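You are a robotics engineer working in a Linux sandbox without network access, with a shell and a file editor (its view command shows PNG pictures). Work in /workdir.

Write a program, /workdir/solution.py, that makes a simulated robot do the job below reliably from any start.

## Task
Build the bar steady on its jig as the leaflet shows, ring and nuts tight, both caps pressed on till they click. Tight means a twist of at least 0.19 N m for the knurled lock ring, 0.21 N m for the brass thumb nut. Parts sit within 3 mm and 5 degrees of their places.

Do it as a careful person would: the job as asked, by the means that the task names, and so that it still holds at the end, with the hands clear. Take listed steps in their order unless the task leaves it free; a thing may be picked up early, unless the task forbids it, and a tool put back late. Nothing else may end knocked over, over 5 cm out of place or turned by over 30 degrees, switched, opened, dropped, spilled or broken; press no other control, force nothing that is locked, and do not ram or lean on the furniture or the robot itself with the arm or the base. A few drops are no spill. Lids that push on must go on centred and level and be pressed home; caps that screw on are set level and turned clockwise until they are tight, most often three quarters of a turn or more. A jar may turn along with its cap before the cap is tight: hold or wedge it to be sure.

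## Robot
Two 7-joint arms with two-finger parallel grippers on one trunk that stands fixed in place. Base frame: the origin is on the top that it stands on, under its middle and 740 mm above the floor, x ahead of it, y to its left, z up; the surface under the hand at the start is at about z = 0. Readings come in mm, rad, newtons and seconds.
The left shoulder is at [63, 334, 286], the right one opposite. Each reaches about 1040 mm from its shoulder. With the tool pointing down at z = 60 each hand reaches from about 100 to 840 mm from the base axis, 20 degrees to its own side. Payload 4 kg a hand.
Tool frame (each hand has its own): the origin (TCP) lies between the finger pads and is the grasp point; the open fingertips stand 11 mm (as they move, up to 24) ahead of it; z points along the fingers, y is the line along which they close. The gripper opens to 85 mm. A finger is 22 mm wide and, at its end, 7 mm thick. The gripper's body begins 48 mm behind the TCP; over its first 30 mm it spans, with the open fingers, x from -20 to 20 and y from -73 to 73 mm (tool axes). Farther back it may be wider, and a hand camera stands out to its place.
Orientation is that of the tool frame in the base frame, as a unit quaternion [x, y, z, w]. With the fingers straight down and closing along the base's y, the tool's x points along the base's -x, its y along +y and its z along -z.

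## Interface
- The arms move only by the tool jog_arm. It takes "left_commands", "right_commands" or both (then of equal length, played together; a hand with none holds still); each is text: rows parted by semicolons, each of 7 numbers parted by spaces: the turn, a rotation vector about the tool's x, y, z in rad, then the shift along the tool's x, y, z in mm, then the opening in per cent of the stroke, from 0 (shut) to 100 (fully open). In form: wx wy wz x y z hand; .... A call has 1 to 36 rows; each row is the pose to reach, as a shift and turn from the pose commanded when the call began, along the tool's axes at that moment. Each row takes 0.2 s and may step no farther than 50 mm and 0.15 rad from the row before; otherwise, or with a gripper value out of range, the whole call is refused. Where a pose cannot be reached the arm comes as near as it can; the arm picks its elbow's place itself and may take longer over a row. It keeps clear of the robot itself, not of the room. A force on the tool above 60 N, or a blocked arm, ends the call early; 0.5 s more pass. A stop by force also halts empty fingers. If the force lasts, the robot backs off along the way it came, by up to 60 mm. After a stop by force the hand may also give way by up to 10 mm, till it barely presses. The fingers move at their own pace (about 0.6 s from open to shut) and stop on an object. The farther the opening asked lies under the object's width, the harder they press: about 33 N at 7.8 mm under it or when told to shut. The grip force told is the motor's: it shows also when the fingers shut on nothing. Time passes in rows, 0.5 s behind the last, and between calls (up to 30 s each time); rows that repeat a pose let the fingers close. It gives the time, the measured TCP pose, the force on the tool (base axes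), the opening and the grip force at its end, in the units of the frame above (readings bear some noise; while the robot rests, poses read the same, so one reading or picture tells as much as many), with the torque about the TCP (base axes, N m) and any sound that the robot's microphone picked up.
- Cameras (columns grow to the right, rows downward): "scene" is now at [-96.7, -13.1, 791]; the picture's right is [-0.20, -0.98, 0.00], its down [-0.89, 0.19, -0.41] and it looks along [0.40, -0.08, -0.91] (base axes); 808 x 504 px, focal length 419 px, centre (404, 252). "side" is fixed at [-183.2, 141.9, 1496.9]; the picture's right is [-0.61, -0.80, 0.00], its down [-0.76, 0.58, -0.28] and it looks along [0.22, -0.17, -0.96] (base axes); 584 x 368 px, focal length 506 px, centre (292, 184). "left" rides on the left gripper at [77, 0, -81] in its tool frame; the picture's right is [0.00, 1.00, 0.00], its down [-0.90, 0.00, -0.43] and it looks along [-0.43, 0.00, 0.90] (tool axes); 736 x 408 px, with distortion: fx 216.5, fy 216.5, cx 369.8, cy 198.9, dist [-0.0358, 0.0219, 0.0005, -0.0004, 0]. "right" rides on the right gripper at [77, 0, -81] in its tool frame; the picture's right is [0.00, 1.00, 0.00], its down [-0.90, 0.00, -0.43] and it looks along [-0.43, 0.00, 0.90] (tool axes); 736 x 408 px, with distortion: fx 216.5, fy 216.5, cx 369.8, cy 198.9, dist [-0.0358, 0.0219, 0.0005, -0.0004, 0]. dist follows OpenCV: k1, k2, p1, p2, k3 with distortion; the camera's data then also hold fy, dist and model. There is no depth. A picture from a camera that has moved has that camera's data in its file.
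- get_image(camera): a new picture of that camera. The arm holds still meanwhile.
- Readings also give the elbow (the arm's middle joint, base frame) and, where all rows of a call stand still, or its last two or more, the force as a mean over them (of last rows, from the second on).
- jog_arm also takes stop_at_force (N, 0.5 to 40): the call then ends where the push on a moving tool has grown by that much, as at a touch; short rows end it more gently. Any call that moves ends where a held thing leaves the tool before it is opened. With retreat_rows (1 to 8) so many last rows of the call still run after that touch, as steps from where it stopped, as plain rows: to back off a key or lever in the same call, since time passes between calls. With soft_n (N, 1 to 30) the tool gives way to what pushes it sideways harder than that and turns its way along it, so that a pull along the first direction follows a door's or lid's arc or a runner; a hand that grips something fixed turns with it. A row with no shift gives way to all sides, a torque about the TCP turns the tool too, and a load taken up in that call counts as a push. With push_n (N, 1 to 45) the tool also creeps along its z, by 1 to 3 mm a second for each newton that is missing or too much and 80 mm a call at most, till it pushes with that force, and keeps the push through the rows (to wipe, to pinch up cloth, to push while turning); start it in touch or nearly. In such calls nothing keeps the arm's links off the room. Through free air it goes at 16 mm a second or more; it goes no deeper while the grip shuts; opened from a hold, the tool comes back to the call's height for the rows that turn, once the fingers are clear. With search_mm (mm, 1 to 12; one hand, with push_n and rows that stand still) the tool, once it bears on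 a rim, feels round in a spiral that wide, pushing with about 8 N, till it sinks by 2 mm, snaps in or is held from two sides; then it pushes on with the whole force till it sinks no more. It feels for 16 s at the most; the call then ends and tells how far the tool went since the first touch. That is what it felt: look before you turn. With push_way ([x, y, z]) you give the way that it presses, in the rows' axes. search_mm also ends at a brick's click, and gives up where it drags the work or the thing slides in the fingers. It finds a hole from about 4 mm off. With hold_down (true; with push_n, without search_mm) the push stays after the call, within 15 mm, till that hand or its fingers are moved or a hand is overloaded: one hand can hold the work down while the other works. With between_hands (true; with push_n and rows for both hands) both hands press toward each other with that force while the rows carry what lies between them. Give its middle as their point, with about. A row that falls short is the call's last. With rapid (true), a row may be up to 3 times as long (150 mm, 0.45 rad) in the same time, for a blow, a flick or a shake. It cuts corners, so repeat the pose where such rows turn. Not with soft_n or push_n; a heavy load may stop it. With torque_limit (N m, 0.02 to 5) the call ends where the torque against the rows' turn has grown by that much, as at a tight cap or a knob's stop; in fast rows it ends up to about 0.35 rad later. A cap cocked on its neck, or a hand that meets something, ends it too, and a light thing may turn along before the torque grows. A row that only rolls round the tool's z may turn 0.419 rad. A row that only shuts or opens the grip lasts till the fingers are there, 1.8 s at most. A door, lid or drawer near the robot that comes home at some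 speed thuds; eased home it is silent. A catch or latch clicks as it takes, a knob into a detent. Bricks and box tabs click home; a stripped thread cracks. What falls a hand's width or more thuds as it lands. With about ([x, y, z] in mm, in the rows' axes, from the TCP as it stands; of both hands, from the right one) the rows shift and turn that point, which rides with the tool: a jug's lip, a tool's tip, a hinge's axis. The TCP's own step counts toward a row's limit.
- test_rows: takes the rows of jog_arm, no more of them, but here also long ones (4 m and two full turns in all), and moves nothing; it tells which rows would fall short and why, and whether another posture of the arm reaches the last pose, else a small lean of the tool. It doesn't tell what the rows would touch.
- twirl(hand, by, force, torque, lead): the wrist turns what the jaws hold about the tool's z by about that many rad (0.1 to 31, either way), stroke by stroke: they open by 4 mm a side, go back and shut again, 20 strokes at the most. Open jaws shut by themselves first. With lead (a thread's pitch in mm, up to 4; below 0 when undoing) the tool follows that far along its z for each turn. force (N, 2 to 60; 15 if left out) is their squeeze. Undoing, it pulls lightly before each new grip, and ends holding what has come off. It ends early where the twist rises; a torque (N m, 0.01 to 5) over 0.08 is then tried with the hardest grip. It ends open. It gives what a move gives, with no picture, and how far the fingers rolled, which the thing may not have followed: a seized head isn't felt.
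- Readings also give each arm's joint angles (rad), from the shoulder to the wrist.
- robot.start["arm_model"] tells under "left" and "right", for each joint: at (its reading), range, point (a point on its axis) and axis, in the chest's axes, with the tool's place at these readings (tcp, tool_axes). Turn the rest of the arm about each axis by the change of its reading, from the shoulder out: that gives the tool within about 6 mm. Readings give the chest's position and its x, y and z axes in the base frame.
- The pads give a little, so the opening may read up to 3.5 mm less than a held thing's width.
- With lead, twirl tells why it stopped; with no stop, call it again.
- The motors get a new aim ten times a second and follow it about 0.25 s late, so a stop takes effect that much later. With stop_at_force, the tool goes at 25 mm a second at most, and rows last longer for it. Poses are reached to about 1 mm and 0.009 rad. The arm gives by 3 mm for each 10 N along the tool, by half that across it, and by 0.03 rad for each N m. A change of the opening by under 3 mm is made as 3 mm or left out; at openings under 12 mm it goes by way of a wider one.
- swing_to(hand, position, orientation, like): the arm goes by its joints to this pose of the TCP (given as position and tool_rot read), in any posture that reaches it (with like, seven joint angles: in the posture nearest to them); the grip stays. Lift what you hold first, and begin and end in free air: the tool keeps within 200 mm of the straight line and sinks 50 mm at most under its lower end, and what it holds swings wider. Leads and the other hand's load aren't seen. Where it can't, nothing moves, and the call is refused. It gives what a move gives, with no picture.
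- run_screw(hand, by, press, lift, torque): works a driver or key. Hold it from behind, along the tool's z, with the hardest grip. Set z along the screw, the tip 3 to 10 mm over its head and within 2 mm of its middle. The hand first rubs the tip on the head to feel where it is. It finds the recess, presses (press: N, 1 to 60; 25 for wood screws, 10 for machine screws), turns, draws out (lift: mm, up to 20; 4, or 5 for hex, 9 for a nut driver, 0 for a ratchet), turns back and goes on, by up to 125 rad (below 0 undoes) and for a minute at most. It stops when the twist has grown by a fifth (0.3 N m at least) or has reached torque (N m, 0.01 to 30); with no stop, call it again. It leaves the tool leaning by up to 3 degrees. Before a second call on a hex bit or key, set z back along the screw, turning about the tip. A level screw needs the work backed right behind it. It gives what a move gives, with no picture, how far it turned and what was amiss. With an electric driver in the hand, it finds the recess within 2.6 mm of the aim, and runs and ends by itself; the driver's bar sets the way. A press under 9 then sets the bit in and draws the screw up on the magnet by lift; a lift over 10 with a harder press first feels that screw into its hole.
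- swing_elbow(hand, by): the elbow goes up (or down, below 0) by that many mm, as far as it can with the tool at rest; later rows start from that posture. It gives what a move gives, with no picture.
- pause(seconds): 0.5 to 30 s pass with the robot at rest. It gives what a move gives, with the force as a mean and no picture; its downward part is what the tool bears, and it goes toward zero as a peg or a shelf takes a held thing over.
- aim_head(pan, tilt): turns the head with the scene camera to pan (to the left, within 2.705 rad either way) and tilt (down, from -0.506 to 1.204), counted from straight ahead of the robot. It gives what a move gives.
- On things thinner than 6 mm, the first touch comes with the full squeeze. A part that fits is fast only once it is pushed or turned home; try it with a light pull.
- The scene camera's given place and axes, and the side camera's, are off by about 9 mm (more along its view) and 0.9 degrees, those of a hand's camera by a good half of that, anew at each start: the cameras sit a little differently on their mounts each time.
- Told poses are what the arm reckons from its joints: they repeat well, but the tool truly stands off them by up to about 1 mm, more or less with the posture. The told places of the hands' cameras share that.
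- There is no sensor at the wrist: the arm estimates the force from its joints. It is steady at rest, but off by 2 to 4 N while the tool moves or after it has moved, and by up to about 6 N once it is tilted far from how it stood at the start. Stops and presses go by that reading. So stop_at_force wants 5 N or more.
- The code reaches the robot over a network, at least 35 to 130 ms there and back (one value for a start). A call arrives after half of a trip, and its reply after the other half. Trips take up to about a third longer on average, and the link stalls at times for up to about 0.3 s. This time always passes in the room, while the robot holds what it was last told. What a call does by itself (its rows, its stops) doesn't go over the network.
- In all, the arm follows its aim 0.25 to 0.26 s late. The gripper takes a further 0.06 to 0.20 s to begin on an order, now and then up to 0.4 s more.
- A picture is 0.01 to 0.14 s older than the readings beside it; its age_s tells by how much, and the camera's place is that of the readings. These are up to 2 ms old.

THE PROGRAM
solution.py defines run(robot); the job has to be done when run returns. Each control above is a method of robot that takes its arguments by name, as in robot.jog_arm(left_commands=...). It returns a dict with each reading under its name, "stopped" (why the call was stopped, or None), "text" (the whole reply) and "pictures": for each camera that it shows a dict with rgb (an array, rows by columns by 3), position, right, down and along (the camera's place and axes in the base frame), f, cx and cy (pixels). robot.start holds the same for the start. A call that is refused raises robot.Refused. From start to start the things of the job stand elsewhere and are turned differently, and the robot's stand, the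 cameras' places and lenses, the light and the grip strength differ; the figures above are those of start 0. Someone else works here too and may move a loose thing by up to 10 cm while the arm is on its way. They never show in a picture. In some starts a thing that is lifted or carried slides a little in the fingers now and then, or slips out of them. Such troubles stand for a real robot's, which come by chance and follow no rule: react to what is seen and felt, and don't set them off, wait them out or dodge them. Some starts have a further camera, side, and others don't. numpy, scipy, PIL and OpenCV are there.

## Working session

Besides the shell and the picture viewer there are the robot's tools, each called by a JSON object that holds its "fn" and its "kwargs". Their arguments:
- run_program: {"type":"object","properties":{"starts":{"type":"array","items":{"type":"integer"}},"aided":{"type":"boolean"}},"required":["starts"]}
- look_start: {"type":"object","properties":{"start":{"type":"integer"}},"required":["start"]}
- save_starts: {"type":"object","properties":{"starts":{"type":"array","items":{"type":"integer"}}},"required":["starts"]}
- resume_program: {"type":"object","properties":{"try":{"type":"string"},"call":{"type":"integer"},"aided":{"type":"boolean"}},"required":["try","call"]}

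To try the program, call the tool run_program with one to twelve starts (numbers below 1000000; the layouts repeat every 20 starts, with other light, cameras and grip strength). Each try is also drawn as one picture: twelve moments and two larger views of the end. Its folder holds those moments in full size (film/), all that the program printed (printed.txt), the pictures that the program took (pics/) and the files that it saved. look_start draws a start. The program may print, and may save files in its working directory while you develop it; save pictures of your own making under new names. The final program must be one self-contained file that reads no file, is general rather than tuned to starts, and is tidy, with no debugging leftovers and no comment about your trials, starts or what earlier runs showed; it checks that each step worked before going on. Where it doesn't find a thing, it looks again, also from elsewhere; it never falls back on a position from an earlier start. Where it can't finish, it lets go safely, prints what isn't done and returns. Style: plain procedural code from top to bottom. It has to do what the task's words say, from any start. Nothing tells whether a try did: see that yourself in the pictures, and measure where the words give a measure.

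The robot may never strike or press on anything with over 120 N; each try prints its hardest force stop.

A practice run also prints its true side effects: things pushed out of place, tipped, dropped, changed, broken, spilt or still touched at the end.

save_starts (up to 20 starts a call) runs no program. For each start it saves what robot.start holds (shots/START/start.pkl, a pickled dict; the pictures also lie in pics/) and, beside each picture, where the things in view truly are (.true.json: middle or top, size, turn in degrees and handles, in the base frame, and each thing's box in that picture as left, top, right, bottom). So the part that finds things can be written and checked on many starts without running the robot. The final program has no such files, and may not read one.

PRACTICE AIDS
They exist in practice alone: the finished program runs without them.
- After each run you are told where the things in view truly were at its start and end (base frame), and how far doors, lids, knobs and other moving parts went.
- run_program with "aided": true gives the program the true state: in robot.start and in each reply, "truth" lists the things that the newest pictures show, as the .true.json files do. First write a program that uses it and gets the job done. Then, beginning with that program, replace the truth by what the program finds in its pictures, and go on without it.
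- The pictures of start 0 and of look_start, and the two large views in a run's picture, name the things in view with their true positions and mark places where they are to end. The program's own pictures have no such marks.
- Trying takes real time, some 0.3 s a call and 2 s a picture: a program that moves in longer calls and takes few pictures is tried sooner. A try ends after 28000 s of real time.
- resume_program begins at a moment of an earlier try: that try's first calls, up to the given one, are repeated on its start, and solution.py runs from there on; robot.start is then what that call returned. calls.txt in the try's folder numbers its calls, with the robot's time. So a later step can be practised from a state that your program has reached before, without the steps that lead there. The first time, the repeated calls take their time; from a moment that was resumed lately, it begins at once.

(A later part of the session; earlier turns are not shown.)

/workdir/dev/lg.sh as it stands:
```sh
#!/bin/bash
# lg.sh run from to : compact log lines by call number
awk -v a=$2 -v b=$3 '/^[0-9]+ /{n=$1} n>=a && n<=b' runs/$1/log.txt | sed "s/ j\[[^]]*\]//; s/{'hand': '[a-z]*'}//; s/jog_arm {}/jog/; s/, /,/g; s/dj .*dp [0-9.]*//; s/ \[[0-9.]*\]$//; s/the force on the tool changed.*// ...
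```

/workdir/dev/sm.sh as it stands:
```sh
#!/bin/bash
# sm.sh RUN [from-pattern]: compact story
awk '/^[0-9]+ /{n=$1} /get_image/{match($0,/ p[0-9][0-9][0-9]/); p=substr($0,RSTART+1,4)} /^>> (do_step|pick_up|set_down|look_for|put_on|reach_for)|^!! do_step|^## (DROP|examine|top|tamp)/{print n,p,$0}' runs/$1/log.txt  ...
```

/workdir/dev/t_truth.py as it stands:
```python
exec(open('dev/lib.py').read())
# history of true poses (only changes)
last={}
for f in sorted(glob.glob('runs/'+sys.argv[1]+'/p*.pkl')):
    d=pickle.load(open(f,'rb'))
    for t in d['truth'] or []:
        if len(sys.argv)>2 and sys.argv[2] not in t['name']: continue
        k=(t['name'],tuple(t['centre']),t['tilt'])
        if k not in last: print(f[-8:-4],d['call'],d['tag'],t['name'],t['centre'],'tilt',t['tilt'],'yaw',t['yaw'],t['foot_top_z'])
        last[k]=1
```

View /workdir/tmp/a.png

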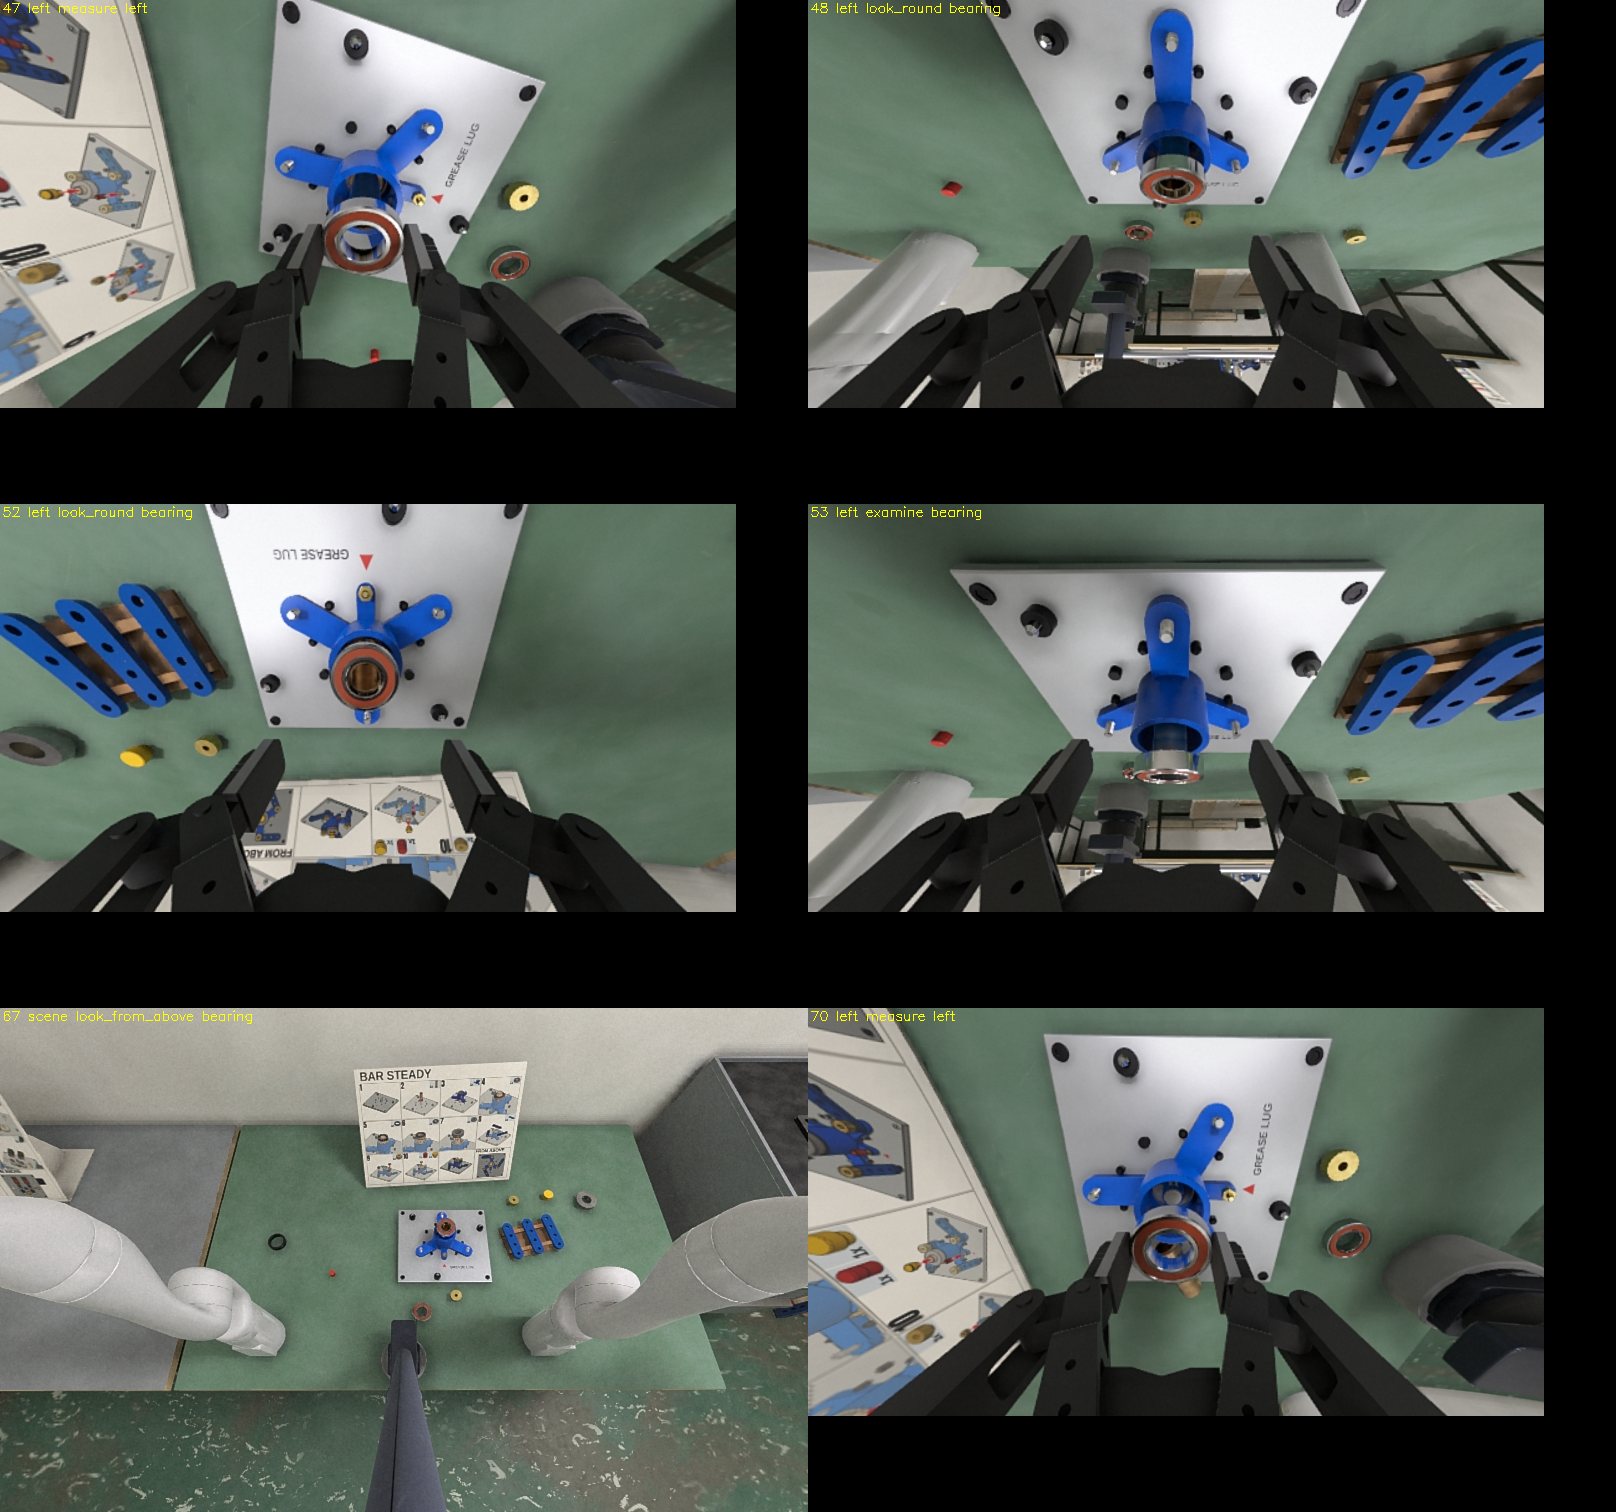

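```bash
cd /workdir; dev/sm.sh 037_start33 'do_step link' | cut -c1-150; python3 dev/t_truth.py 037_start33 | grep "nut\|yellow" | cut -c1-140
```

```text
95 p032 >> do_step link 
95 p032 >> pick_up link left h313 t0 c1.8 s
110 p034 ## DROP link at=[26.17 -220.86 98.63] far=264.58
110 p034 !! do_step: dropped
110 p034 >> do_step link 
120 p038 ## examine link near=[144.38 -39.62 8. ] pose=[134.3 -55.97 19.17 46.64] lean=21.14 merit=0.77
120 p038 >> pick_up link right h47 t-30 c7.7 s
130 p038 >> set_down 
138 p038 >> pick_up link left h313 t0 c0.3 s
152 p040 >> put_on link left h45 t0 c2.0 s
161 p042 >> do_step link 
161 p042 >> pick_up link right h115 t0 c3.1 s
177 p044 !! do_step: the right arm was stopped on its way: stopped (right hand): the held thing left the tool; the commanded pose is now the measured 
178 p044 >> do_step link 
181 p045 >> pick_up link right h76 t0 c3.2 s
191 p047 >> put_on link right h345 t0 c2.5 s
195 p047 !! do_step: the right arm was stopped on its way: stopped (right hand): the held thing left the tool; the commanded pose is now the measured 
196 p047 >> do_step link 
206 p051 ## examine link near=[245.16 182.53 20. ] pose=[254.29 185.13 17.88 -180. ] lean=6.35 merit=0.7
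215 p051 !! do_step: the link had to be drawn out of a nook
215 p051 >> do_step link 
226 p055 ## examine link near=[257.4 194.65 20. ] pose=[245.77 197.6 16.98 -177.31] lean=5.37 merit=0.75
233 p055 !! do_step: the link had to be drawn out of a nook
233 p055 >> do_step link 
244 p059 ## examine link near=[212.29 194.32 16.33] pose=[214. 196.77 12. -179.43] lean=0.0 merit=0.82
244 p059 >> pick_up link right h1 t30 c7.6 s
253 p059 !! do_step: the link slipped out of the fingers
255 p059 >> do_step link 
259 p060 >> pick_up link right h12 t0 c0.9 s
269 p062 >> put_on link right h345 t0 c2.5 s
279 p064 >> do_step nut 
279 p064 >> pick_up nut left h246 t0 c0.2 s
294 p066 ## DROP nut at=[38.91 -111.93 97.63] far=115.97
294 p066 !! do_step: dropped
294 p066 >> do_step nut 
303 p070 ## examine nut near=[266.7 -131.77 10.5 ] pose=[266.23 -132.34 0. -7.31] lean=0.0 merit=0.82
303 p070 >> pick_up nut left h233 t0 c0.2 s
311 p071 ## top nut width=27.5
316 p072 >> put_on nut left h15 t0 c2.2 s165
325 p073 >> do_step nut 
332 p076 ## examine nut near=[8.76 135.03 10.5 ] pose=[9.86 135.73 0. -134.02] lean=0.0 merit=0.87
332 p076 >> pick_up nut right h91 t0 c0.3 s
342 p077 ## top nut width=27.5
350 p078 ## DROP nut at=[-113.7 -58.69 74.73] far=143.89
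350 p078 !! do_step: dropped
350 p078 >> do_step nut 
360 p082 ## examine nut near=[99.7 -43.34 8. ] pose=[76.31 -73.85 22.34 42.36] lean=100.98 merit=0.34
369 p085 ## examine nut near=[66.5 -95.04 8. ] pose=[41.66 -137.5 10.97 -46.65] lean=68.11 merit=0.22
382 p089 ## examine nut near=[223.05 327.36 8. ] pose=[232.12 307.17 14.25 138.52] lean=91.53 merit=0.2
390 p092 ## examine nut near=[320.16 424.03 8. ] pose=[331.21 426.68 17.57 -149.54] lean=105.34 merit=0.17
402 p096 ## examine nut near=[365.93 -78.21 8. ] pose=[378.38 -97.24 21.09 -43.14] lean=143.24 merit=0.35
415 p101 ## examine nut near=[159.14 -69.05 10.5 ] pose=[159.74 -68.65 16. -159.67] lean=180.0 merit=0.76
415 p101 >> pick_up nut right h35 t-30 c5.2 s
425 p101 >> set_down 
438 p104 ## examine nut near=[22. 128.91 13.9 ] pose=[33.8 129.08 13.82 -178.58] lean=89.95 merit=0.75
438 p104 >> pick_up nut left h-179 t-30 c6.8 s
451 p104 >> set_down 
465 p107 ## examine nut near=[-181.4 60.3 10.57] pose=[-183.68 62.18 0. -89.14] lean=0.0 merit=0.8
465 p107 >> pick_up nut left h181 t0 c2.9 s
473 p108 ## top nut width=28.1
478 p109 >> put_on nut left h15 t0 c2.2 s165
491 p110 >> do_step red cap 
491 p110 >> pick_up red cap right h-67 t-30 c4.2 s
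502 p111 >> set_down 
508 p111 >> pick_up red cap right h45 t0 c0.2 s
521 p113 ## DROP red cap at=[-132.15 -112.09 103.13] far=139.24
521 p113 !! do_step: dropped
521 p113 >> do_step red cap 
530 p117 ## examine red cap near=[77.79 140.32 7.5 ] pose=[78.2 140.21 0. 153.61] lean=0.0 merit=0.8
530 p117 >> pick_up red cap right h169 t0 c0.0 s
540 p119 >> put_on red cap right h150 t0 c2.6 s
549 p121 >> do_step yellow cap 
549 p121 >> pick_up yellow cap right h130 t30 c3.1 s
558 p122 >> set_down 
563 p122 !! do_step: the right arm was stopped on its way: stopped (right hand): the held thing left the tool; the commanded pose is now the measured 
564 p122 >> do_step yellow cap 
582 p126 ## examine yellow cap near=[-89.44 129.08 10. ] pose=[-98.99 145.96 13.02 -88.48] lean=88.5 merit=-0.47
598 p130 ## examine yellow cap near=[-1.49 -101.41 10. ] pose=[17.41 -109. 22.09 -48.8 ] lean=89.11 merit=0.23
608 p133 ## examine yellow cap near=[25.04 -114.49 10. ] pose=[12.67 -113.87 11.44 -46.27] lean=78.87 merit=0.22
616 p136 ## examine yellow cap near=[62.91 -78.55 10. ] pose=[78.06 -97.22 15.24 129.53] lean=64.94 merit=0.27
628 p140 ## examine yellow cap near=[141.53 -75.44 10. ] pose=[100.2 -109.85 32.2 42.38] lean=85.16 merit=0.3
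628 p140 ## examine yellow cap near=[33.48 -387.52 10. ] pose=0 lean=0 merit=0
638 p143 ## examine yellow cap near=[665.89 191.15 10. ] pose=[623.26 167.47 39.61 45.34] lean=86.09 merit=0.42
644 p143 !! do_step: the yellow cap had to be drawn out of a nook
644 p143 >> do_step yellow cap 
658 p148 ## examine yellow cap near=[849.02 434.96 10. ] pose=[840.22 455.53 9.39 42.8 ] lean=68.55 merit=0.25
672 p152 ## examine yellow cap near=[672.04 190.37 10. ] pose=[623.92 166.97 36.54 46.51] lean=88.65 merit=0.41
680 p152 !! do_step: the yellow cap had to be drawn out of a nook
680 p152 >> do_step yellow cap 
688 p155 ## examine yellow cap near=[715.93 114.48 10. ] pose=[715.5 101.06 8.39 -108.33] lean=60.06 merit=0.35
704 p160 ## examine yellow cap near=[672.04 190.37 10. ] pose=[622.18 166.51 21.45 40.95] lean=101.36 merit=0.41
704 p160 !! do_step: neither hand can take the yellow cap where it lies
704 p160 >> do_step yellow cap 
704 p160 >> look_for yellow cap 
716 p164 ## examine yellow cap near=[362.73 -78.6 10. ] pose=[389.91 -110.91 7.78 -141.38] lean=53.49 merit=0.34
722 p167 ## examine yellow cap near=[142. -74.77 10. ] pose=[100.2 -96.23 14.64 131.09] lean=47.33 merit=0.29
732 p170 ## examine yellow cap near=[665.01 190.87 10. ] pose=[622.9 166.85 28.23 44.04] lean=97.57 merit=0.4
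732 p170 !! do_step: neither hand can take the yellow cap where it lies
732 p170 >> do_step yellow cap 
732 p170 >> look_for yellow cap 
745 p174 ## examine yellow cap near=[362.73 -78.6 10. ] pose=[418.23 -96.69 8.09 133.58] lean=56.72 merit=0.37
751 p177 ## examine yellow cap near=[141.53 -75.44 10. ] pose=[90. -84.82 22.57 -49.13] lean=72.79 merit=0.32
761 p180 ## examine yellow cap near=[672.04 190.37 10. ] pose=[622.99 165.59 17.21 40.09] lean=102.37 merit=0.4
761 p180 !! do_step: neither hand can take the yellow cap where it lies
p000 0 start brass thumb nut [191.0, -3.0, 8.0] tilt 0 yaw -46.0 [0.0, 16.0]
p000 0 start brass thumb nut [267.0, -133.0, 8.0] tilt 0 yaw 81.0 [0.0, 16.0]
p000 0 start brass thumb nut [10.0, 135.0, 8.0] tilt 0 yaw 147.0 [0.0, 16.0]
p000 0 start yellow dust cap [63.0, 192.0, 10.0] tilt 0 yaw 112.0 [0.0, 20.0]
p066 290 pick_up  nut  brass thumb nut [192.0, -4.0, 8.0] tilt 0 yaw -46.0 [0.0, 16.0]
p067 297 look_round nut  short link [112.0, -71.0, 19.0] tilt 0 yaw -49.0 [15.0, 23.0]
p067 297 look_round nut  brass thumb nut [160.0, -69.0, 8.0] tilt 180 yaw -136.0 [0.0, 16.0]
p067 297 look_round nut  wooden link rest [71.0, -104.0, 8.0] tilt 0 yaw -48.0 [0.0, 15.0]
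p072 315 pick_up  nut  brass thumb nut [266.0, -133.0, 8.0] tilt 0 yaw 82.0 [0.0, 16.0]
p073 319 measure left brass thumb nut [338.0, 80.0, 61.0] tilt 0 yaw -136.0 [53.0, 69.0]
p074 328 examine nut  short link [367.0, 108.0, 26.0] tilt 0 yaw 45.0 [22.0, 30.0]
p074 328 examine nut  brass thumb nut [338.0, 80.0, 43.0] tilt 0 yaw 60.0 [35.0, 51.0]
p078 346 pick_up  nut  brass thumb nut [10.0, 135.0, 8.0] tilt 1 yaw 147.0 [0.0, 16.0]
p079 353 look_round nut  brass thumb nut [-152.0, -297.0, -732.0] tilt 180 yaw -107.0 [-740.0, -724.0]
p079 353 look_round nut  yellow dust cap [8.0, 224.0, 10.0] tilt 0 yaw 28.0 [0.0, 20.0]
p102 434 examine nut   brass thumb nut [26.0, 129.0, 14.0] tilt 90 yaw 91.0 [-2.0, 31.0]
p105 461 examine nut  brass thumb nut [-184.0, 61.0, 8.0] tilt 0 yaw -42.0 [0.0, 16.0]
p109 477 pick_up  nut  brass thumb nut [-184.0, 62.0, 8.0] tilt 0 yaw -41.0 [0.0, 16.0]
p110 485 measure left brass thumb nut [306.0, 198.0, 62.0] tilt 0 yaw 153.0 [54.0, 70.0]
p111 495 come_close  red cap brass thumb nut [307.0, 197.0, 43.0] tilt 0 yaw -12.0 [35.0, 51.0]
p121 549 check red cap right brass thumb nut [306.0, 197.0, 43.0] tilt 0 yaw -12.0 [35.0, 51.0]
p123 567 look_round yellow cap  yellow dust cap [-748.0, -217.0, -726.0] tilt 90 yaw -12.0 [-745.0, -708.0]
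```

```bash
cd /workdir; dev/lg.sh 037_start33 556 565 220; dev/lg.sh 037_start33 346 350 200; python3 dev/t_slips.py 2>&1 | tail -50; cat dev/t_slips.py
```

```text
556 jog_arm {'stop_at_force': 7} r t1152.8 [14.2,218.6,31.5] F[2.8,-1.4,1.9] M[-0.16,0.52,0.18] w49.1 g0
557 jog r t1154.5 [14.2,218.6,31.5] F[2.7,-1.5,1.7] M[-0.12,0.53,0.17] w26.4 g21
558 jog r t1155.4 [33.7,193.3,87.6] F[2.9,-0.5,-0.3] M[-0.01,0.58,0.22] w26.4 g20
>> set_down  
559 swing_to  r t1162.6 [145.0,-173.4,322.9] F[1.0,-2.1,1.5] M[0.22,0.19,-0.02] w26.4 g21 
560 swing_to  r t1166.3 [-78.2,-172.5,286.9] F[0.2,-0.6,0.6] M[0.06,0.23,-0.08] w26.4 g21 
561 swing_to  r t1171.9 [-85.5,-158.4,327.2] F[1.1,-1.8,0.0] M[0.11,0.21,0.01] w26.4 g20 
562 swing_to  r t1175.1 [-148.7,-126.2,273.6] F[0.7,-3.3,0.3] M[0.47,0.31,-0.05] w26.4 g21 
563 swing_to  r t1182.0 [-186.9,-71.3,129.0] F[0.4,-2.8,1.5] M[0.39,0.08,0.12] w0.0 g12  {'stopped': 'stopped (right hand): the held thing left the tool; the commanded pose is now the measured one','heard': 'thud','stopp
!! set_down: the right arm was stopped on its way: stopped (right hand): the held thing left the tool; the commanded pose is now the measured one
!! do_step: the right arm was stopped on its way: stopped (right hand): the held thing left the tool; the commanded pose is now the measured one
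564 jog r t1183.1 [-186.9,-71.3,129.0] F[0.4,-2.8,1.4] M[0.38,0.08,0.11] w26.9 g0 {'heard': 'thud'}
>> do_step yellow cap 
>> has_got_on yellow cap  right h300 t0 c2.4 s
>> look_round yellow cap  
565 swing_to  r t1185.5 [-199.9,-78.2,147.1] F[1.3,-2.5,-0.9] M[0.34,0.33,-0.04] w26.9 g0 
346 get_image {'camera': 'right'} p078 pick_up  nut 
## grip nut shift=-0.36
347 jog r t688.5 [9.9,135.9,82.5] F[0.6,-1.0,-0.4] M[0.14,0.27,0.06] w27.5 g21
348 swing_to  r t692.1 [105.8,156.0,101.0] F[1.3,-2.4,-0.1] M[0.22,0.17,0.05] w27.5 g21 
349 jog r t694.3 [165.9,168.1,101.1] F[0.4,-2.1,-0.4] M[0.07,0.06,-0.02] w33.7 g0
350 jog r t695.0 [165.9,168.2,101.2] F[0.4,-2.1,-0.4] M[0.06,0.07,0.0] w33.7 g0
## DROP nut at=[-113.7   -58.69   74.73] far=143.89
!! do_step: dropped
>> do_step nut 
>> has_got_on nut  right h135 t0 c1.9 s165
>> look_round nut  
024_start29 45  sleeve lef after 1 calls 1.6s jog_arm [70.6, -189.3, 69.2] -> [70.3, -188.3, 124.2] 0.0
024_start29 109  housing le after 1 calls 1.6s jog_arm [357.6, 174.8, 47.5] -> [358.1, 173.9, 102.1] 26.5
024_start29 128  housing ri after 1 calls 1.5s jog_arm [355.8, 174.8, 47.6] -> [356.0, 174.3, 103.1] 24.5
024_start30 275  spacer rig after 1 calls 1.2s jog_arm [342.7, 115.2, 27.1] -> [342.7, 115.7, 82.2] 16.8
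024_start30 353  bearing le after 1 calls 1.2s jog_arm [281.1, 8.1, 39.1] -> [280.4, 7.3, 93.0] 26.4
024_start30 393  bearing ri after 2 calls 2.9s swing_to [342.3, 115.2, 82.0] -> [352.0, 5.1, 124.4] 0.0
024_start30 412  bearing le after 2 calls 2.5s swing_to [354.4, 75.8, 81.4] -> [346.3, 36.7, 95.6] 0.0
024_start31 126  link right after 1 calls 1.1s jog_arm [245.0, -494.8, 39.8] -> [259.3, -497.0, 94.2] 0.0
024_start31 255  nut right  after 2 calls 4.0s swing_to [255.9, -597.3, 82.1] -> [371.9, -389.9, 92.7] 0.0
024_start31 294  nut right  after 2 calls 5.6s swing_to [345.1, -537.4, 82.3] -> [352.5, -355.1, 93.5] 0.0
024_start31 332  nut right  after 2 calls 4.5s swing_to [393.6, -526.5, 82.7] -> [391.2, -168.1, 101.8] 0.0
026_start40 195  bearing ri after 1 calls 1.1s jog_arm [29.0, 89.2, 26.9] -> [32.7, 105.0, 82.0] 26.9
026_start40 228  bearing le after 1 calls 1.4s jog_arm [161.4, 0.8, 26.1] -> [162.4, 0.6, 81.6] 12.9
026_start41 120  link right after 5 calls 7.5s jog_arm [366.4, -571.4, 79.5] -> [366.5, -571.1, 50.0] 0.0
026_start42 236  bearing ri after 2 calls 3.3s swing_to [397.0, 59.1, 81.6] -> [329.4, -81.2, 147.9] 0.0
026_start42 253  bearing le after 1 calls 1.3s jog_arm [405.0, 76.2, 27.0] -> [404.2, 75.8, 81.1] 32.8
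026_start42 271  bearing ri after 1 calls 1.2s jog_arm [382.5, 59.9, 26.9] -> [382.8, 58.9, 81.3] 16.8
026_start42 462  bearing le after 1 calls 1.1s jog_arm [340.1, 114.8, 26.2] -> [339.6, 115.2, 81.7] 15.2
026_start42 523  lock ring  after 1 calls 1.3s jog_arm [103.5, -157.0, 24.4] -> [136.4, -154.3, 78.8] 0.0
026_start44 410  lock ring  after 1 calls 1.3s jog_arm [320.4, -25.7, 34.3] -> [321.3, -25.2, 89.3] 32.0
026_start57 133  link left  after 1 calls 1.1s jog_arm [460.0, -75.8, 25.4] -> [459.2, -74.8, 80.8] 0.0
026_start57 349  nut left h after 5 calls 7.7s jog_arm [122.0, -217.0, 53.2] -> [122.2, -217.5, 39.8] 0.0
026_start57 412  nut right  after 1 calls 1.2s jog_arm [243.8, -114.0, 46.9] -> [277.7, -90.0, 119.9] 0.0
027_start15 64  link right after 14 calls 27.9s swing_to [128.1, 210.5, 113.4] -> [128.6, 191.9, 101.5] 0.0
029_start63 311  lock ring  after 1 calls 1.1s jog_arm [331.9, -90.7, 44.4] -> [346.7, -63.6, 91.0] 36.1
029_start63 398  lock ring  after 1 calls 1.2s jog_arm [317.4, -81.9, 44.0] -> [325.1, -66.7, 103.3] 0.0
029_start68 47  sleeve  le after 2 calls 2.7s swing_to [126.7, -233.2, 123.7] -> [165.2, -216.3, 124.8] 0.0
029_start68 724  nut  left  after 2 calls 3.4s swing_to [166.2, -384.7, 82.8] -> [219.0, -328.0, 93.7] 0.0
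029_start76 94  bearing  r after 1 calls 1.3s jog_arm [235.0, 289.9, 26.0] -> [234.2, 290.2, 81.7] 10.8
029_start76 110  bearing  r after 3 calls 4.2s swing_to [273.5, 287.5, 94.4] -> [328.5, 196.7, 115.5] 0.0
030_start98 193  spacer  le after 2 calls 4.2s swing_to [140.2, 685.7, 81.6] -> [270.1, 591.3, 82.2] 0.0
030_start98 771  nut  left  after 1 calls 1.6s jog_arm [-25.8, -164.8, 27.0] -> [-25.3, -164.5, 117.9] 0.0
033_start11 185  bearing  l after 1 calls 1.3s jog_arm [93.8, -79.5, 26.3] -> [94.3, -79.5, 96.8] 21.2
033_start12 101  bearing  r after 3 calls 5.1s swing_to [228.1, 135.4, 85.3] -> [413.9, 133.9, 81.8] 0.0
036_start14 197  bearing  r after 2 calls 3.6s swing_to [389.4, 115.1, 82.1] -> [345.1, -67.8, 140.0] 0.0
037_start22 49  sleeve  le after 2 calls 2.8s swing_to [239.5, 100.2, 124.1] -> [269.7, 28.4, 137.4] 0.0
037_start22 168  bearing  r after 2 calls 3.2s swing_to [266.4, 350.2, 80.4] -> [303.0, 257.9, 82.5] 0.0
037_start22 231  spacer  ri after 2 calls 3.4s swing_to [150.1, 192.3, 81.0] -> [278.1, -24.3, 141.3] 0.0
037_start22 321  bearing  r after 3 calls 6.1s jog_arm [339.5, 84.6, 79.1] -> [340.0, 108.6, 50.2] 24.8
037_start24 234  spacer  ri after 1 calls 1.3s jog_arm [107.6, 218.3, 26.8] -> [107.5, 218.2, 88.7] 32.3
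037_start24 316  bearing  l after 2 calls 3.5s swing_to [151.6, 53.6, 80.8] -> [397.8, 151.6, 82.8] 0.0
037_start24 361  bearing  l after 3 calls 4.4s swing_to [400.8, 102.3, 102.2] -> [429.5, 126.5, 96.5] 0.0
037_start26 120  housing  l after 2 calls 8.0s swing_to [458.3, 236.1, 102.7] -> [466.5, 251.2, 142.4] 11.5
037_start26 391  bearing  l after 3 calls 3.3s jog_arm [200.0, -123.9, 144.4] -> [204.5, -123.5, 144.2] 0.0
037_start30 50  sleeve  ri after 1 calls 1.2s jog_arm [205.1, 312.4, 69.4] -> [205.2, 313.6, 124.2] 0.0
037_start33 62  housing  l after 2 calls 3.1s swing_to [475.1, 278.4, 102.2] -> [440.9, 244.6, 125.1] 0.0
037_start33 135  link  righ after 6 calls 15.3s jog_arm [-199.4, -90.2, 46.2] -> [-199.9, -90.3, 33.1] 0.0
037_start33 177  link  righ after 2 calls 4.6s swing_to [-201.3, -89.6, 80.7] -> [-209.3, -93.8, 87.6] 0.0
037_start33 195  link  righ after 5 calls 12.5s swing_to [189.9, -38.0, 399.6] -> [267.4, 201.4, 112.8] 0.0
037_start33 563  yellow cap after 6 calls 27.5s swing_to [-148.7, -126.2, 273.6] -> [-186.9, -71.3, 129.0] 0.0
import re,glob,sys
for log in sorted(glob.glob('runs/0[2-9]*/log.txt')):
    L=open(log).read().split('\n'); 
    held=None; hist=[]
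    for i,l in enumerate(L):
        m=re.match(r'(\d+) (\w+) .*? ([lr]) t([\d.]+) (\[[^\]]*\]).* w([\d.]+) g(\d+)',l)
        if l.startswith('>> pick_up'): kind=l[11:22]; hist=[]
        if l.startswith('>> screw_on') or l.startswith('## DROP') or l.startswith('## touch'): hist=None
        if m and hist is not None:
            w,g=float(m.group(6)),int(m.group(7))
            if g>10 and w>5: hist.append((m.group(2)[:3],float(m.group(4)),m.group(5),w))
            elif hist and g>10 and w<hist[-1][3]-4 or (hist and 'left the tool' in l):
                print(log[5:16],m.group(1),kind,'after %d calls %.1fs'%(len(hist),float(m.group(4))-hist[0][1]),m.group(2),hist[-1][2],'->',m.group(5),w); hist=None
            elif g<=10: hist=[]
```

```bash
cd /workdir; dev/sm.sh 037_start25 'do_step nut' | cut -c1-150 | head -60; python3 dev/t_truth.py 037_start25 nut | cut -c1-140;  dev/sm.sh 037_start27 'do_step nut' | cut -c1-150 | head -40; grep -n REFUSED runs/037_start27/log.txt | cut -c1-330
```

```text
204 p045 >> do_step nut 
204 p045 >> pick_up nut right h297 t0 c0.0 s
221 p047 ## DROP nut at=[16.48 -148.49 88.56] far=157.3
221 p047 !! do_step: dropped
221 p047 >> do_step nut 
230 p051 ## examine nut near=[303.46 3.54 8. ] pose=[310.54 20.22 19.33 -116.4 ] lean=115.26 merit=0.22
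244 p055 ## examine nut near=[134.38 -171.73 8. ] pose=[134.86 -153.19 19.06 -125.15] lean=113.48 merit=0.23
255 p059 ## examine nut near=[165.49 -394.23 10.5 ] pose=[164.17 -394.38 0. -170.64] lean=0.0 merit=0.74
255 p059 >> pick_up nut left h24 t-15 c2.8 s
267 p060 >> set_down 
281 p063 ## examine nut near=[411.98 14.87 10.55] pose=[412.2 13.44 0. -26.1 ] lean=0.0 merit=0.8
281 p063 >> pick_up nut right h49 t0 c0.0 s
294 p064 ## top nut width=27.7
299 p065 >> put_on nut right h60 t0 c1.9 s165
308 p066 >> do_step nut 
321 p069 ## examine nut near=[150.98 -316.41 10.5 ] pose=[91.46 -326.44 28.99 -121.73] lean=52.48 merit=-0.16
333 p072 ## examine nut near=[491.81 -458.65 10.5 ] pose=[481.18 -465.61 14.02 41.92] lean=90.68 merit=0.62
341 p072 !! do_step: the nut had to be drawn out of a nook
341 p072 >> do_step nut 
351 p076 ## examine nut near=[482.33 -458.32 8. ] pose=[478.67 -462.28 13.7 40.34] lean=88.57 merit=0.65
359 p076 !! do_step: the nut had to be drawn out of a nook
359 p076 >> do_step nut 
368 p080 ## examine nut near=[480.38 -447.99 8. ] pose=[471.8 -454.29 13.3 44.65] lean=84.65 merit=0.72
378 p080 !! do_step: the nut had to be drawn out of a nook
378 p080 >> do_step nut 
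392 p084 ## examine nut near=[477.66 -443.08 8. ] pose=[467.52 -451.54 13.81 44.93] lean=89.78 merit=0.67
403 p084 !! do_step: the nut had to be drawn out of a nook
403 p084 >> do_step nut 
418 p088 ## examine nut near=[472.17 -434.67 8. ] pose=[457.29 -440.8 13.42 43.72] lean=85.72 merit=0.6
418 p088 >> pick_up nut right h224 t-42 c9.2 s
427 p088 >> set_down 
440 p091 ## examine nut near=[317.43 -657.34 13.87] pose=[305.44 -657.76 13.75 -0.47] lean=89.1 merit=0.71
440 p091 >> pick_up nut right h-0 t-30 c4.0 s
448 p091 >> set_down 
462 p094 ## examine nut near=[293.53 -705.39 10.55] pose=[295.02 -705.17 0. -162.69] lean=0.0 merit=0.81
462 p094 >> pick_up nut right h-28 t0 c0.0 s
470 p095 ## top nut width=28.1
478 p096 ## DROP nut at=[-19.91 -485.2 99.45] far=545.95
478 p096 !! do_step: dropped
478 p096 >> do_step nut 
488 p100 ## examine nut near=[331.74 -737.84 10.5 ] pose=[333.78 -738.74 16. 3.9 ] lean=180.0 merit=0.76
488 p100 >> pick_up nut right h49 t-30 c4.1 s
496 p100 >> set_down 
510 p103 ## examine nut near=[269.43 -657.44 13.87] pose=[280.63 -657.21 14.24 178.92] lean=91.48 merit=0.7
510 p103 >> pick_up nut right h179 t-30 c4.2 s
518 p103 >> set_down 
536 p106 ## examine nut near=[221.59 -729.55 10.55] pose=[224.01 -730.06 0. -127.9 ] lean=0.0 merit=0.81
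536 p106 >> pick_up nut right h-8 t0 c0.0 s
545 p107 ## top nut width=28.1
550 p108 >> put_on nut right h60 t0 c2.0 s165
561 p109 >> do_step red cap 
561 p109 >> pick_up red cap right h-127 t0 c0.0 s
572 p111 >> set_down 
579 p111 >> pick_up red cap left h660 t0 c0.0 s
596 p113 ## DROP red cap at=[-93.92 147.54 107.07] far=153.67
596 p113 !! do_step: dropped
596 p113 >> do_step red cap 
605 p117 ## examine red cap near=[198.63 -37.07 7.5 ] pose=[199.66 -37.55 15. 37.73] lean=180.0 merit=0.82
605 p117 >> pick_up red cap right h68 t-30 c4.0 s
618 p117 >> set_down 
p000 0 start brass thumb nut [150.0, -316.0, 8.0] tilt 0 yaw -148.0 [0.0, 16.0]
p000 0 start brass thumb nut [217.0, -664.0, 8.0] tilt 0 yaw 68.0 [0.0, 16.0]
p000 0 start brass thumb nut [164.0, -394.0, 8.0] tilt 0 yaw -46.0 [0.0, 16.0]
p047 217 pick_up  nut  brass thumb nut [218.0, -664.0, 8.0] tilt 0 yaw 68.0 [0.0, 16.0]
p048 224 look_round nut  brass thumb nut [486.0, -460.0, 14.0] tilt 90 yaw 132.0 [-1.0, 29.0]
p061 277 examine nut  brass thumb nut [412.0, 14.0, 8.0] tilt 0 yaw 19.0 [0.0, 16.0]
p065 298 pick_up  nut  brass thumb nut [412.0, 14.0, 8.0] tilt 1 yaw 18.0 [0.0, 17.0]
p066 302 measure right brass thumb nut [383.0, -206.0, 61.0] tilt 1 yaw 29.0 [53.0, 70.0]
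p067 314 examine nut  brass thumb nut [382.0, -205.0, 43.0] tilt 0 yaw -136.0 [35.0, 51.0]
p068 318 examine nut  brass thumb nut [133.0, -233.0, 8.0] tilt 0 yaw -161.0 [0.0, 16.0]
p073 343 look_round nut  brass thumb nut [484.0, -457.0, 14.0] tilt 90 yaw 133.0 [-3.0, 30.0]
p077 361 look_round nut  brass thumb nut [476.0, -449.0, 14.0] tilt 90 yaw 136.0 [-5.0, 33.0]
p081 385 look_round nut  brass thumb nut [473.0, -446.0, 14.0] tilt 90 yaw 134.0 [-3.0, 30.0]
p085 410 look_round nut  brass thumb nut [462.0, -435.0, 14.0] tilt 90 yaw -48.0 [-5.0, 34.0]
p089 436 examine nut   brass thumb nut [313.0, -658.0, 14.0] tilt 90 yaw -91.0 [-5.0, 33.0]
p092 458 examine nut  brass thumb nut [294.0, -705.0, 8.0] tilt 0 yaw 154.0 [0.0, 16.0]
p096 474 pick_up  nut  brass thumb nut [295.0, -705.0, 8.0] tilt 1 yaw 154.0 [0.0, 17.0]
p097 481 look_round nut  brass thumb nut [333.0, -739.0, 8.0] tilt 180 yaw -115.0 [0.0, 16.0]
p101 506 examine nut   brass thumb nut [272.0, -657.0, 14.0] tilt 90 yaw 90.0 [-3.0, 31.0]
p104 530 examine nut  brass thumb nut [223.0, -730.0, 8.0] tilt 0 yaw 168.0 [0.0, 16.0]
p109 555 measure right brass thumb nut [276.0, -146.0, 61.0] tilt 1 yaw -124.0 [52.0, 69.0]
p110 564 come_close  red cap brass thumb nut [277.0, -144.0, 43.0] tilt 0 yaw 70.0 [35.0, 51.0]
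223 p047 >> do_step nut 
223 p047 >> pick_up nut left h-66 t0 c0.0 s
240 p049 ## DROP nut at=[-8.27 -108.71 79.1 ] far=134.68
240 p049 !! do_step: dropped
240 p049 >> do_step nut 
249 p053 ## examine nut near=[102.85 -129.85 8. ] pose=[106.76 -111.36 19.5 -106.66] lean=116.38 merit=0.21
257 p057 ## examine nut near=[221.88 -224.85 8. ] pose=[246.46 -171.87 82.1 -174.33] lean=108.08 merit=0.01
270 p061 ## examine nut near=[234.03 -333.26 10.5 ] pose=[234.68 -332.73 0. -123.76] lean=0.0 merit=0.8
270 p061 >> pick_up nut left h206 t0 c0.1 s
278 p062 ## top nut width=28.0
283 p063 >> put_on nut left h315 t0 c2.3 s165
292 p064 >> do_step nut 
302 p067 ## examine nut near=[178.67 -351.16 10.5 ] pose=[179.76 -349.74 0. -82.65] lean=0.0 merit=0.76
302 p067 >> pick_up nut left h-68 t0 c3.6 s
305 p067 !! do_step: the left arm does not take the way
305 p067 >> do_step nut 
305 p067 >> pick_up nut left h37 t0 c3.6 s
314 p068 ## top nut width=27.7
322 p069 ## DROP nut at=[-113.31 -179.86 96.41] far=252.72
322 p069 !! do_step: dropped
322 p069 >> do_step nut 
332 p073 ## examine nut near=[219.4 -342.72 10.5 ] pose=[217.26 -345.06 16. -164.87] lean=180.0 merit=0.75
332 p073 >> pick_up nut left h-120 t45 c4.6 s
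341 p073 >> set_down 
357 p076 ## examine nut near=[340.29 115.01 14.03] pose=[339.46 126.76 14.02 -89.25] lean=90.71 merit=0.78
357 p076 >> pick_up nut right h-89 t-30 c4.2 s
370 p076 >> set_down 
386 p079 ## examine nut near=[388.29 114.95 10.7 ] pose=[389.99 112.65 0. -151.1 ] lean=0.0 merit=0.84
386 p079 >> pick_up nut right h179 t0 c0.0 s
394 p080 ## top nut width=28.0
399 p081 >> put_on nut right h180 t0 c1.9 s165
408 p082 >> do_step red cap 
408 p082 >> pick_up red cap right h61 t0 c0.0 s
421 p084 ## DROP red cap at=[-62.09 150.3 95.6 ] far=151.58
421 p084 !! do_step: dropped
421 p084 >> do_step red cap 
430 p088 ## examine red cap near=[248.59 67.11 7.5 ] pose=[248.75 67.16 0. 176.28] lean=0.0 merit=0.85
430 p088 >> pick_up red cap right h176 t0 c0.0 s
440 p090 >> put_on red cap right h180 t0 c2.6 s
450 p092 >> do_step yellow cap 
408:302 swing_to REFUSED {'hand': 'left', 'position': [179.76162054959852, -349.73786395371656, 116.76435658308426], 'like': [1.3945786351055611, 1.1201480316357628, 0.0, 0.587384562377661, 6.781554190338213e-05, 1.4340521554010746, -0.21392797836323751], 'orientation': [0.830760923853269, -0.5566293986113768, 0.0, 0.0]} it foun
410:303 swing_to REFUSED {'hand': 'left', 'position': [179.76162054959852, -349.73786395371656, 116.76435658308426], 'like': [1.3945786351055611, 1.1201480316357628, 0.0, 0.587384562377661, 6.781554190338213e-05, 1.4340521554010746, -0.21392797836323751], 'orientation': [0.830760923853269, -0.5566293986113768, 0.0, 0.0]} it foun
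412:304 swing_to REFUSED {'hand': 'left', 'position': [179.76162054959852, -349.73786395371656, 116.76435658308426], 'like': [1.3945786351055611, 1.1201480316357628, 0.0, 0.587384562377661, 6.781554190338213e-05, 1.4340521554010746, -0.21392797836323751], 'orientation': [0.830760923853269, -0.5566293986113768, 0.0, 0.0]} it foun
414:305 swing_to REFUSED {'hand': 'left', 'position': [179.76162054959852, -349.73786395371656, 116.76435658308426], 'like': [1.3945786351055611, 1.1201480316357628, 0.0, 0.587384562377661, 6.781554190338213e-05, 1.4340521554010746, -0.21392797836323751], 'orientation': [0.830760923853269, -0.5566293986113768, 0.0, 0.0]} it foun
504:370 swing_to REFUSED {'hand': 'right', 'position': [430.510119958287, 41.845449355757026, 77.513045769664], 'like': [0.3131823827543001, 0.9536695540288047, 0.0, 1.5993687667529963, -1.0149017641611624, 1.1365280199624967, 2.499918304224088], 'orientation': [0.44939702314958363, 0.7783784768652855, 0.21918557339453876, -0.37
506:371 swing_to REFUSED {'hand': 'right', 'position': [430.510119958287, 41.845449355757026, 77.513045769664], 'like': [0.3131823827543001, 0.9536695540288047, 0.0, 1.5993687667529963, -1.0149017641611624, 1.1365280199624967, 2.499918304224088], 'orientation': [0.44939702314958363, 0.7783784768652855, 0.21918557339453876, -0.37
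```

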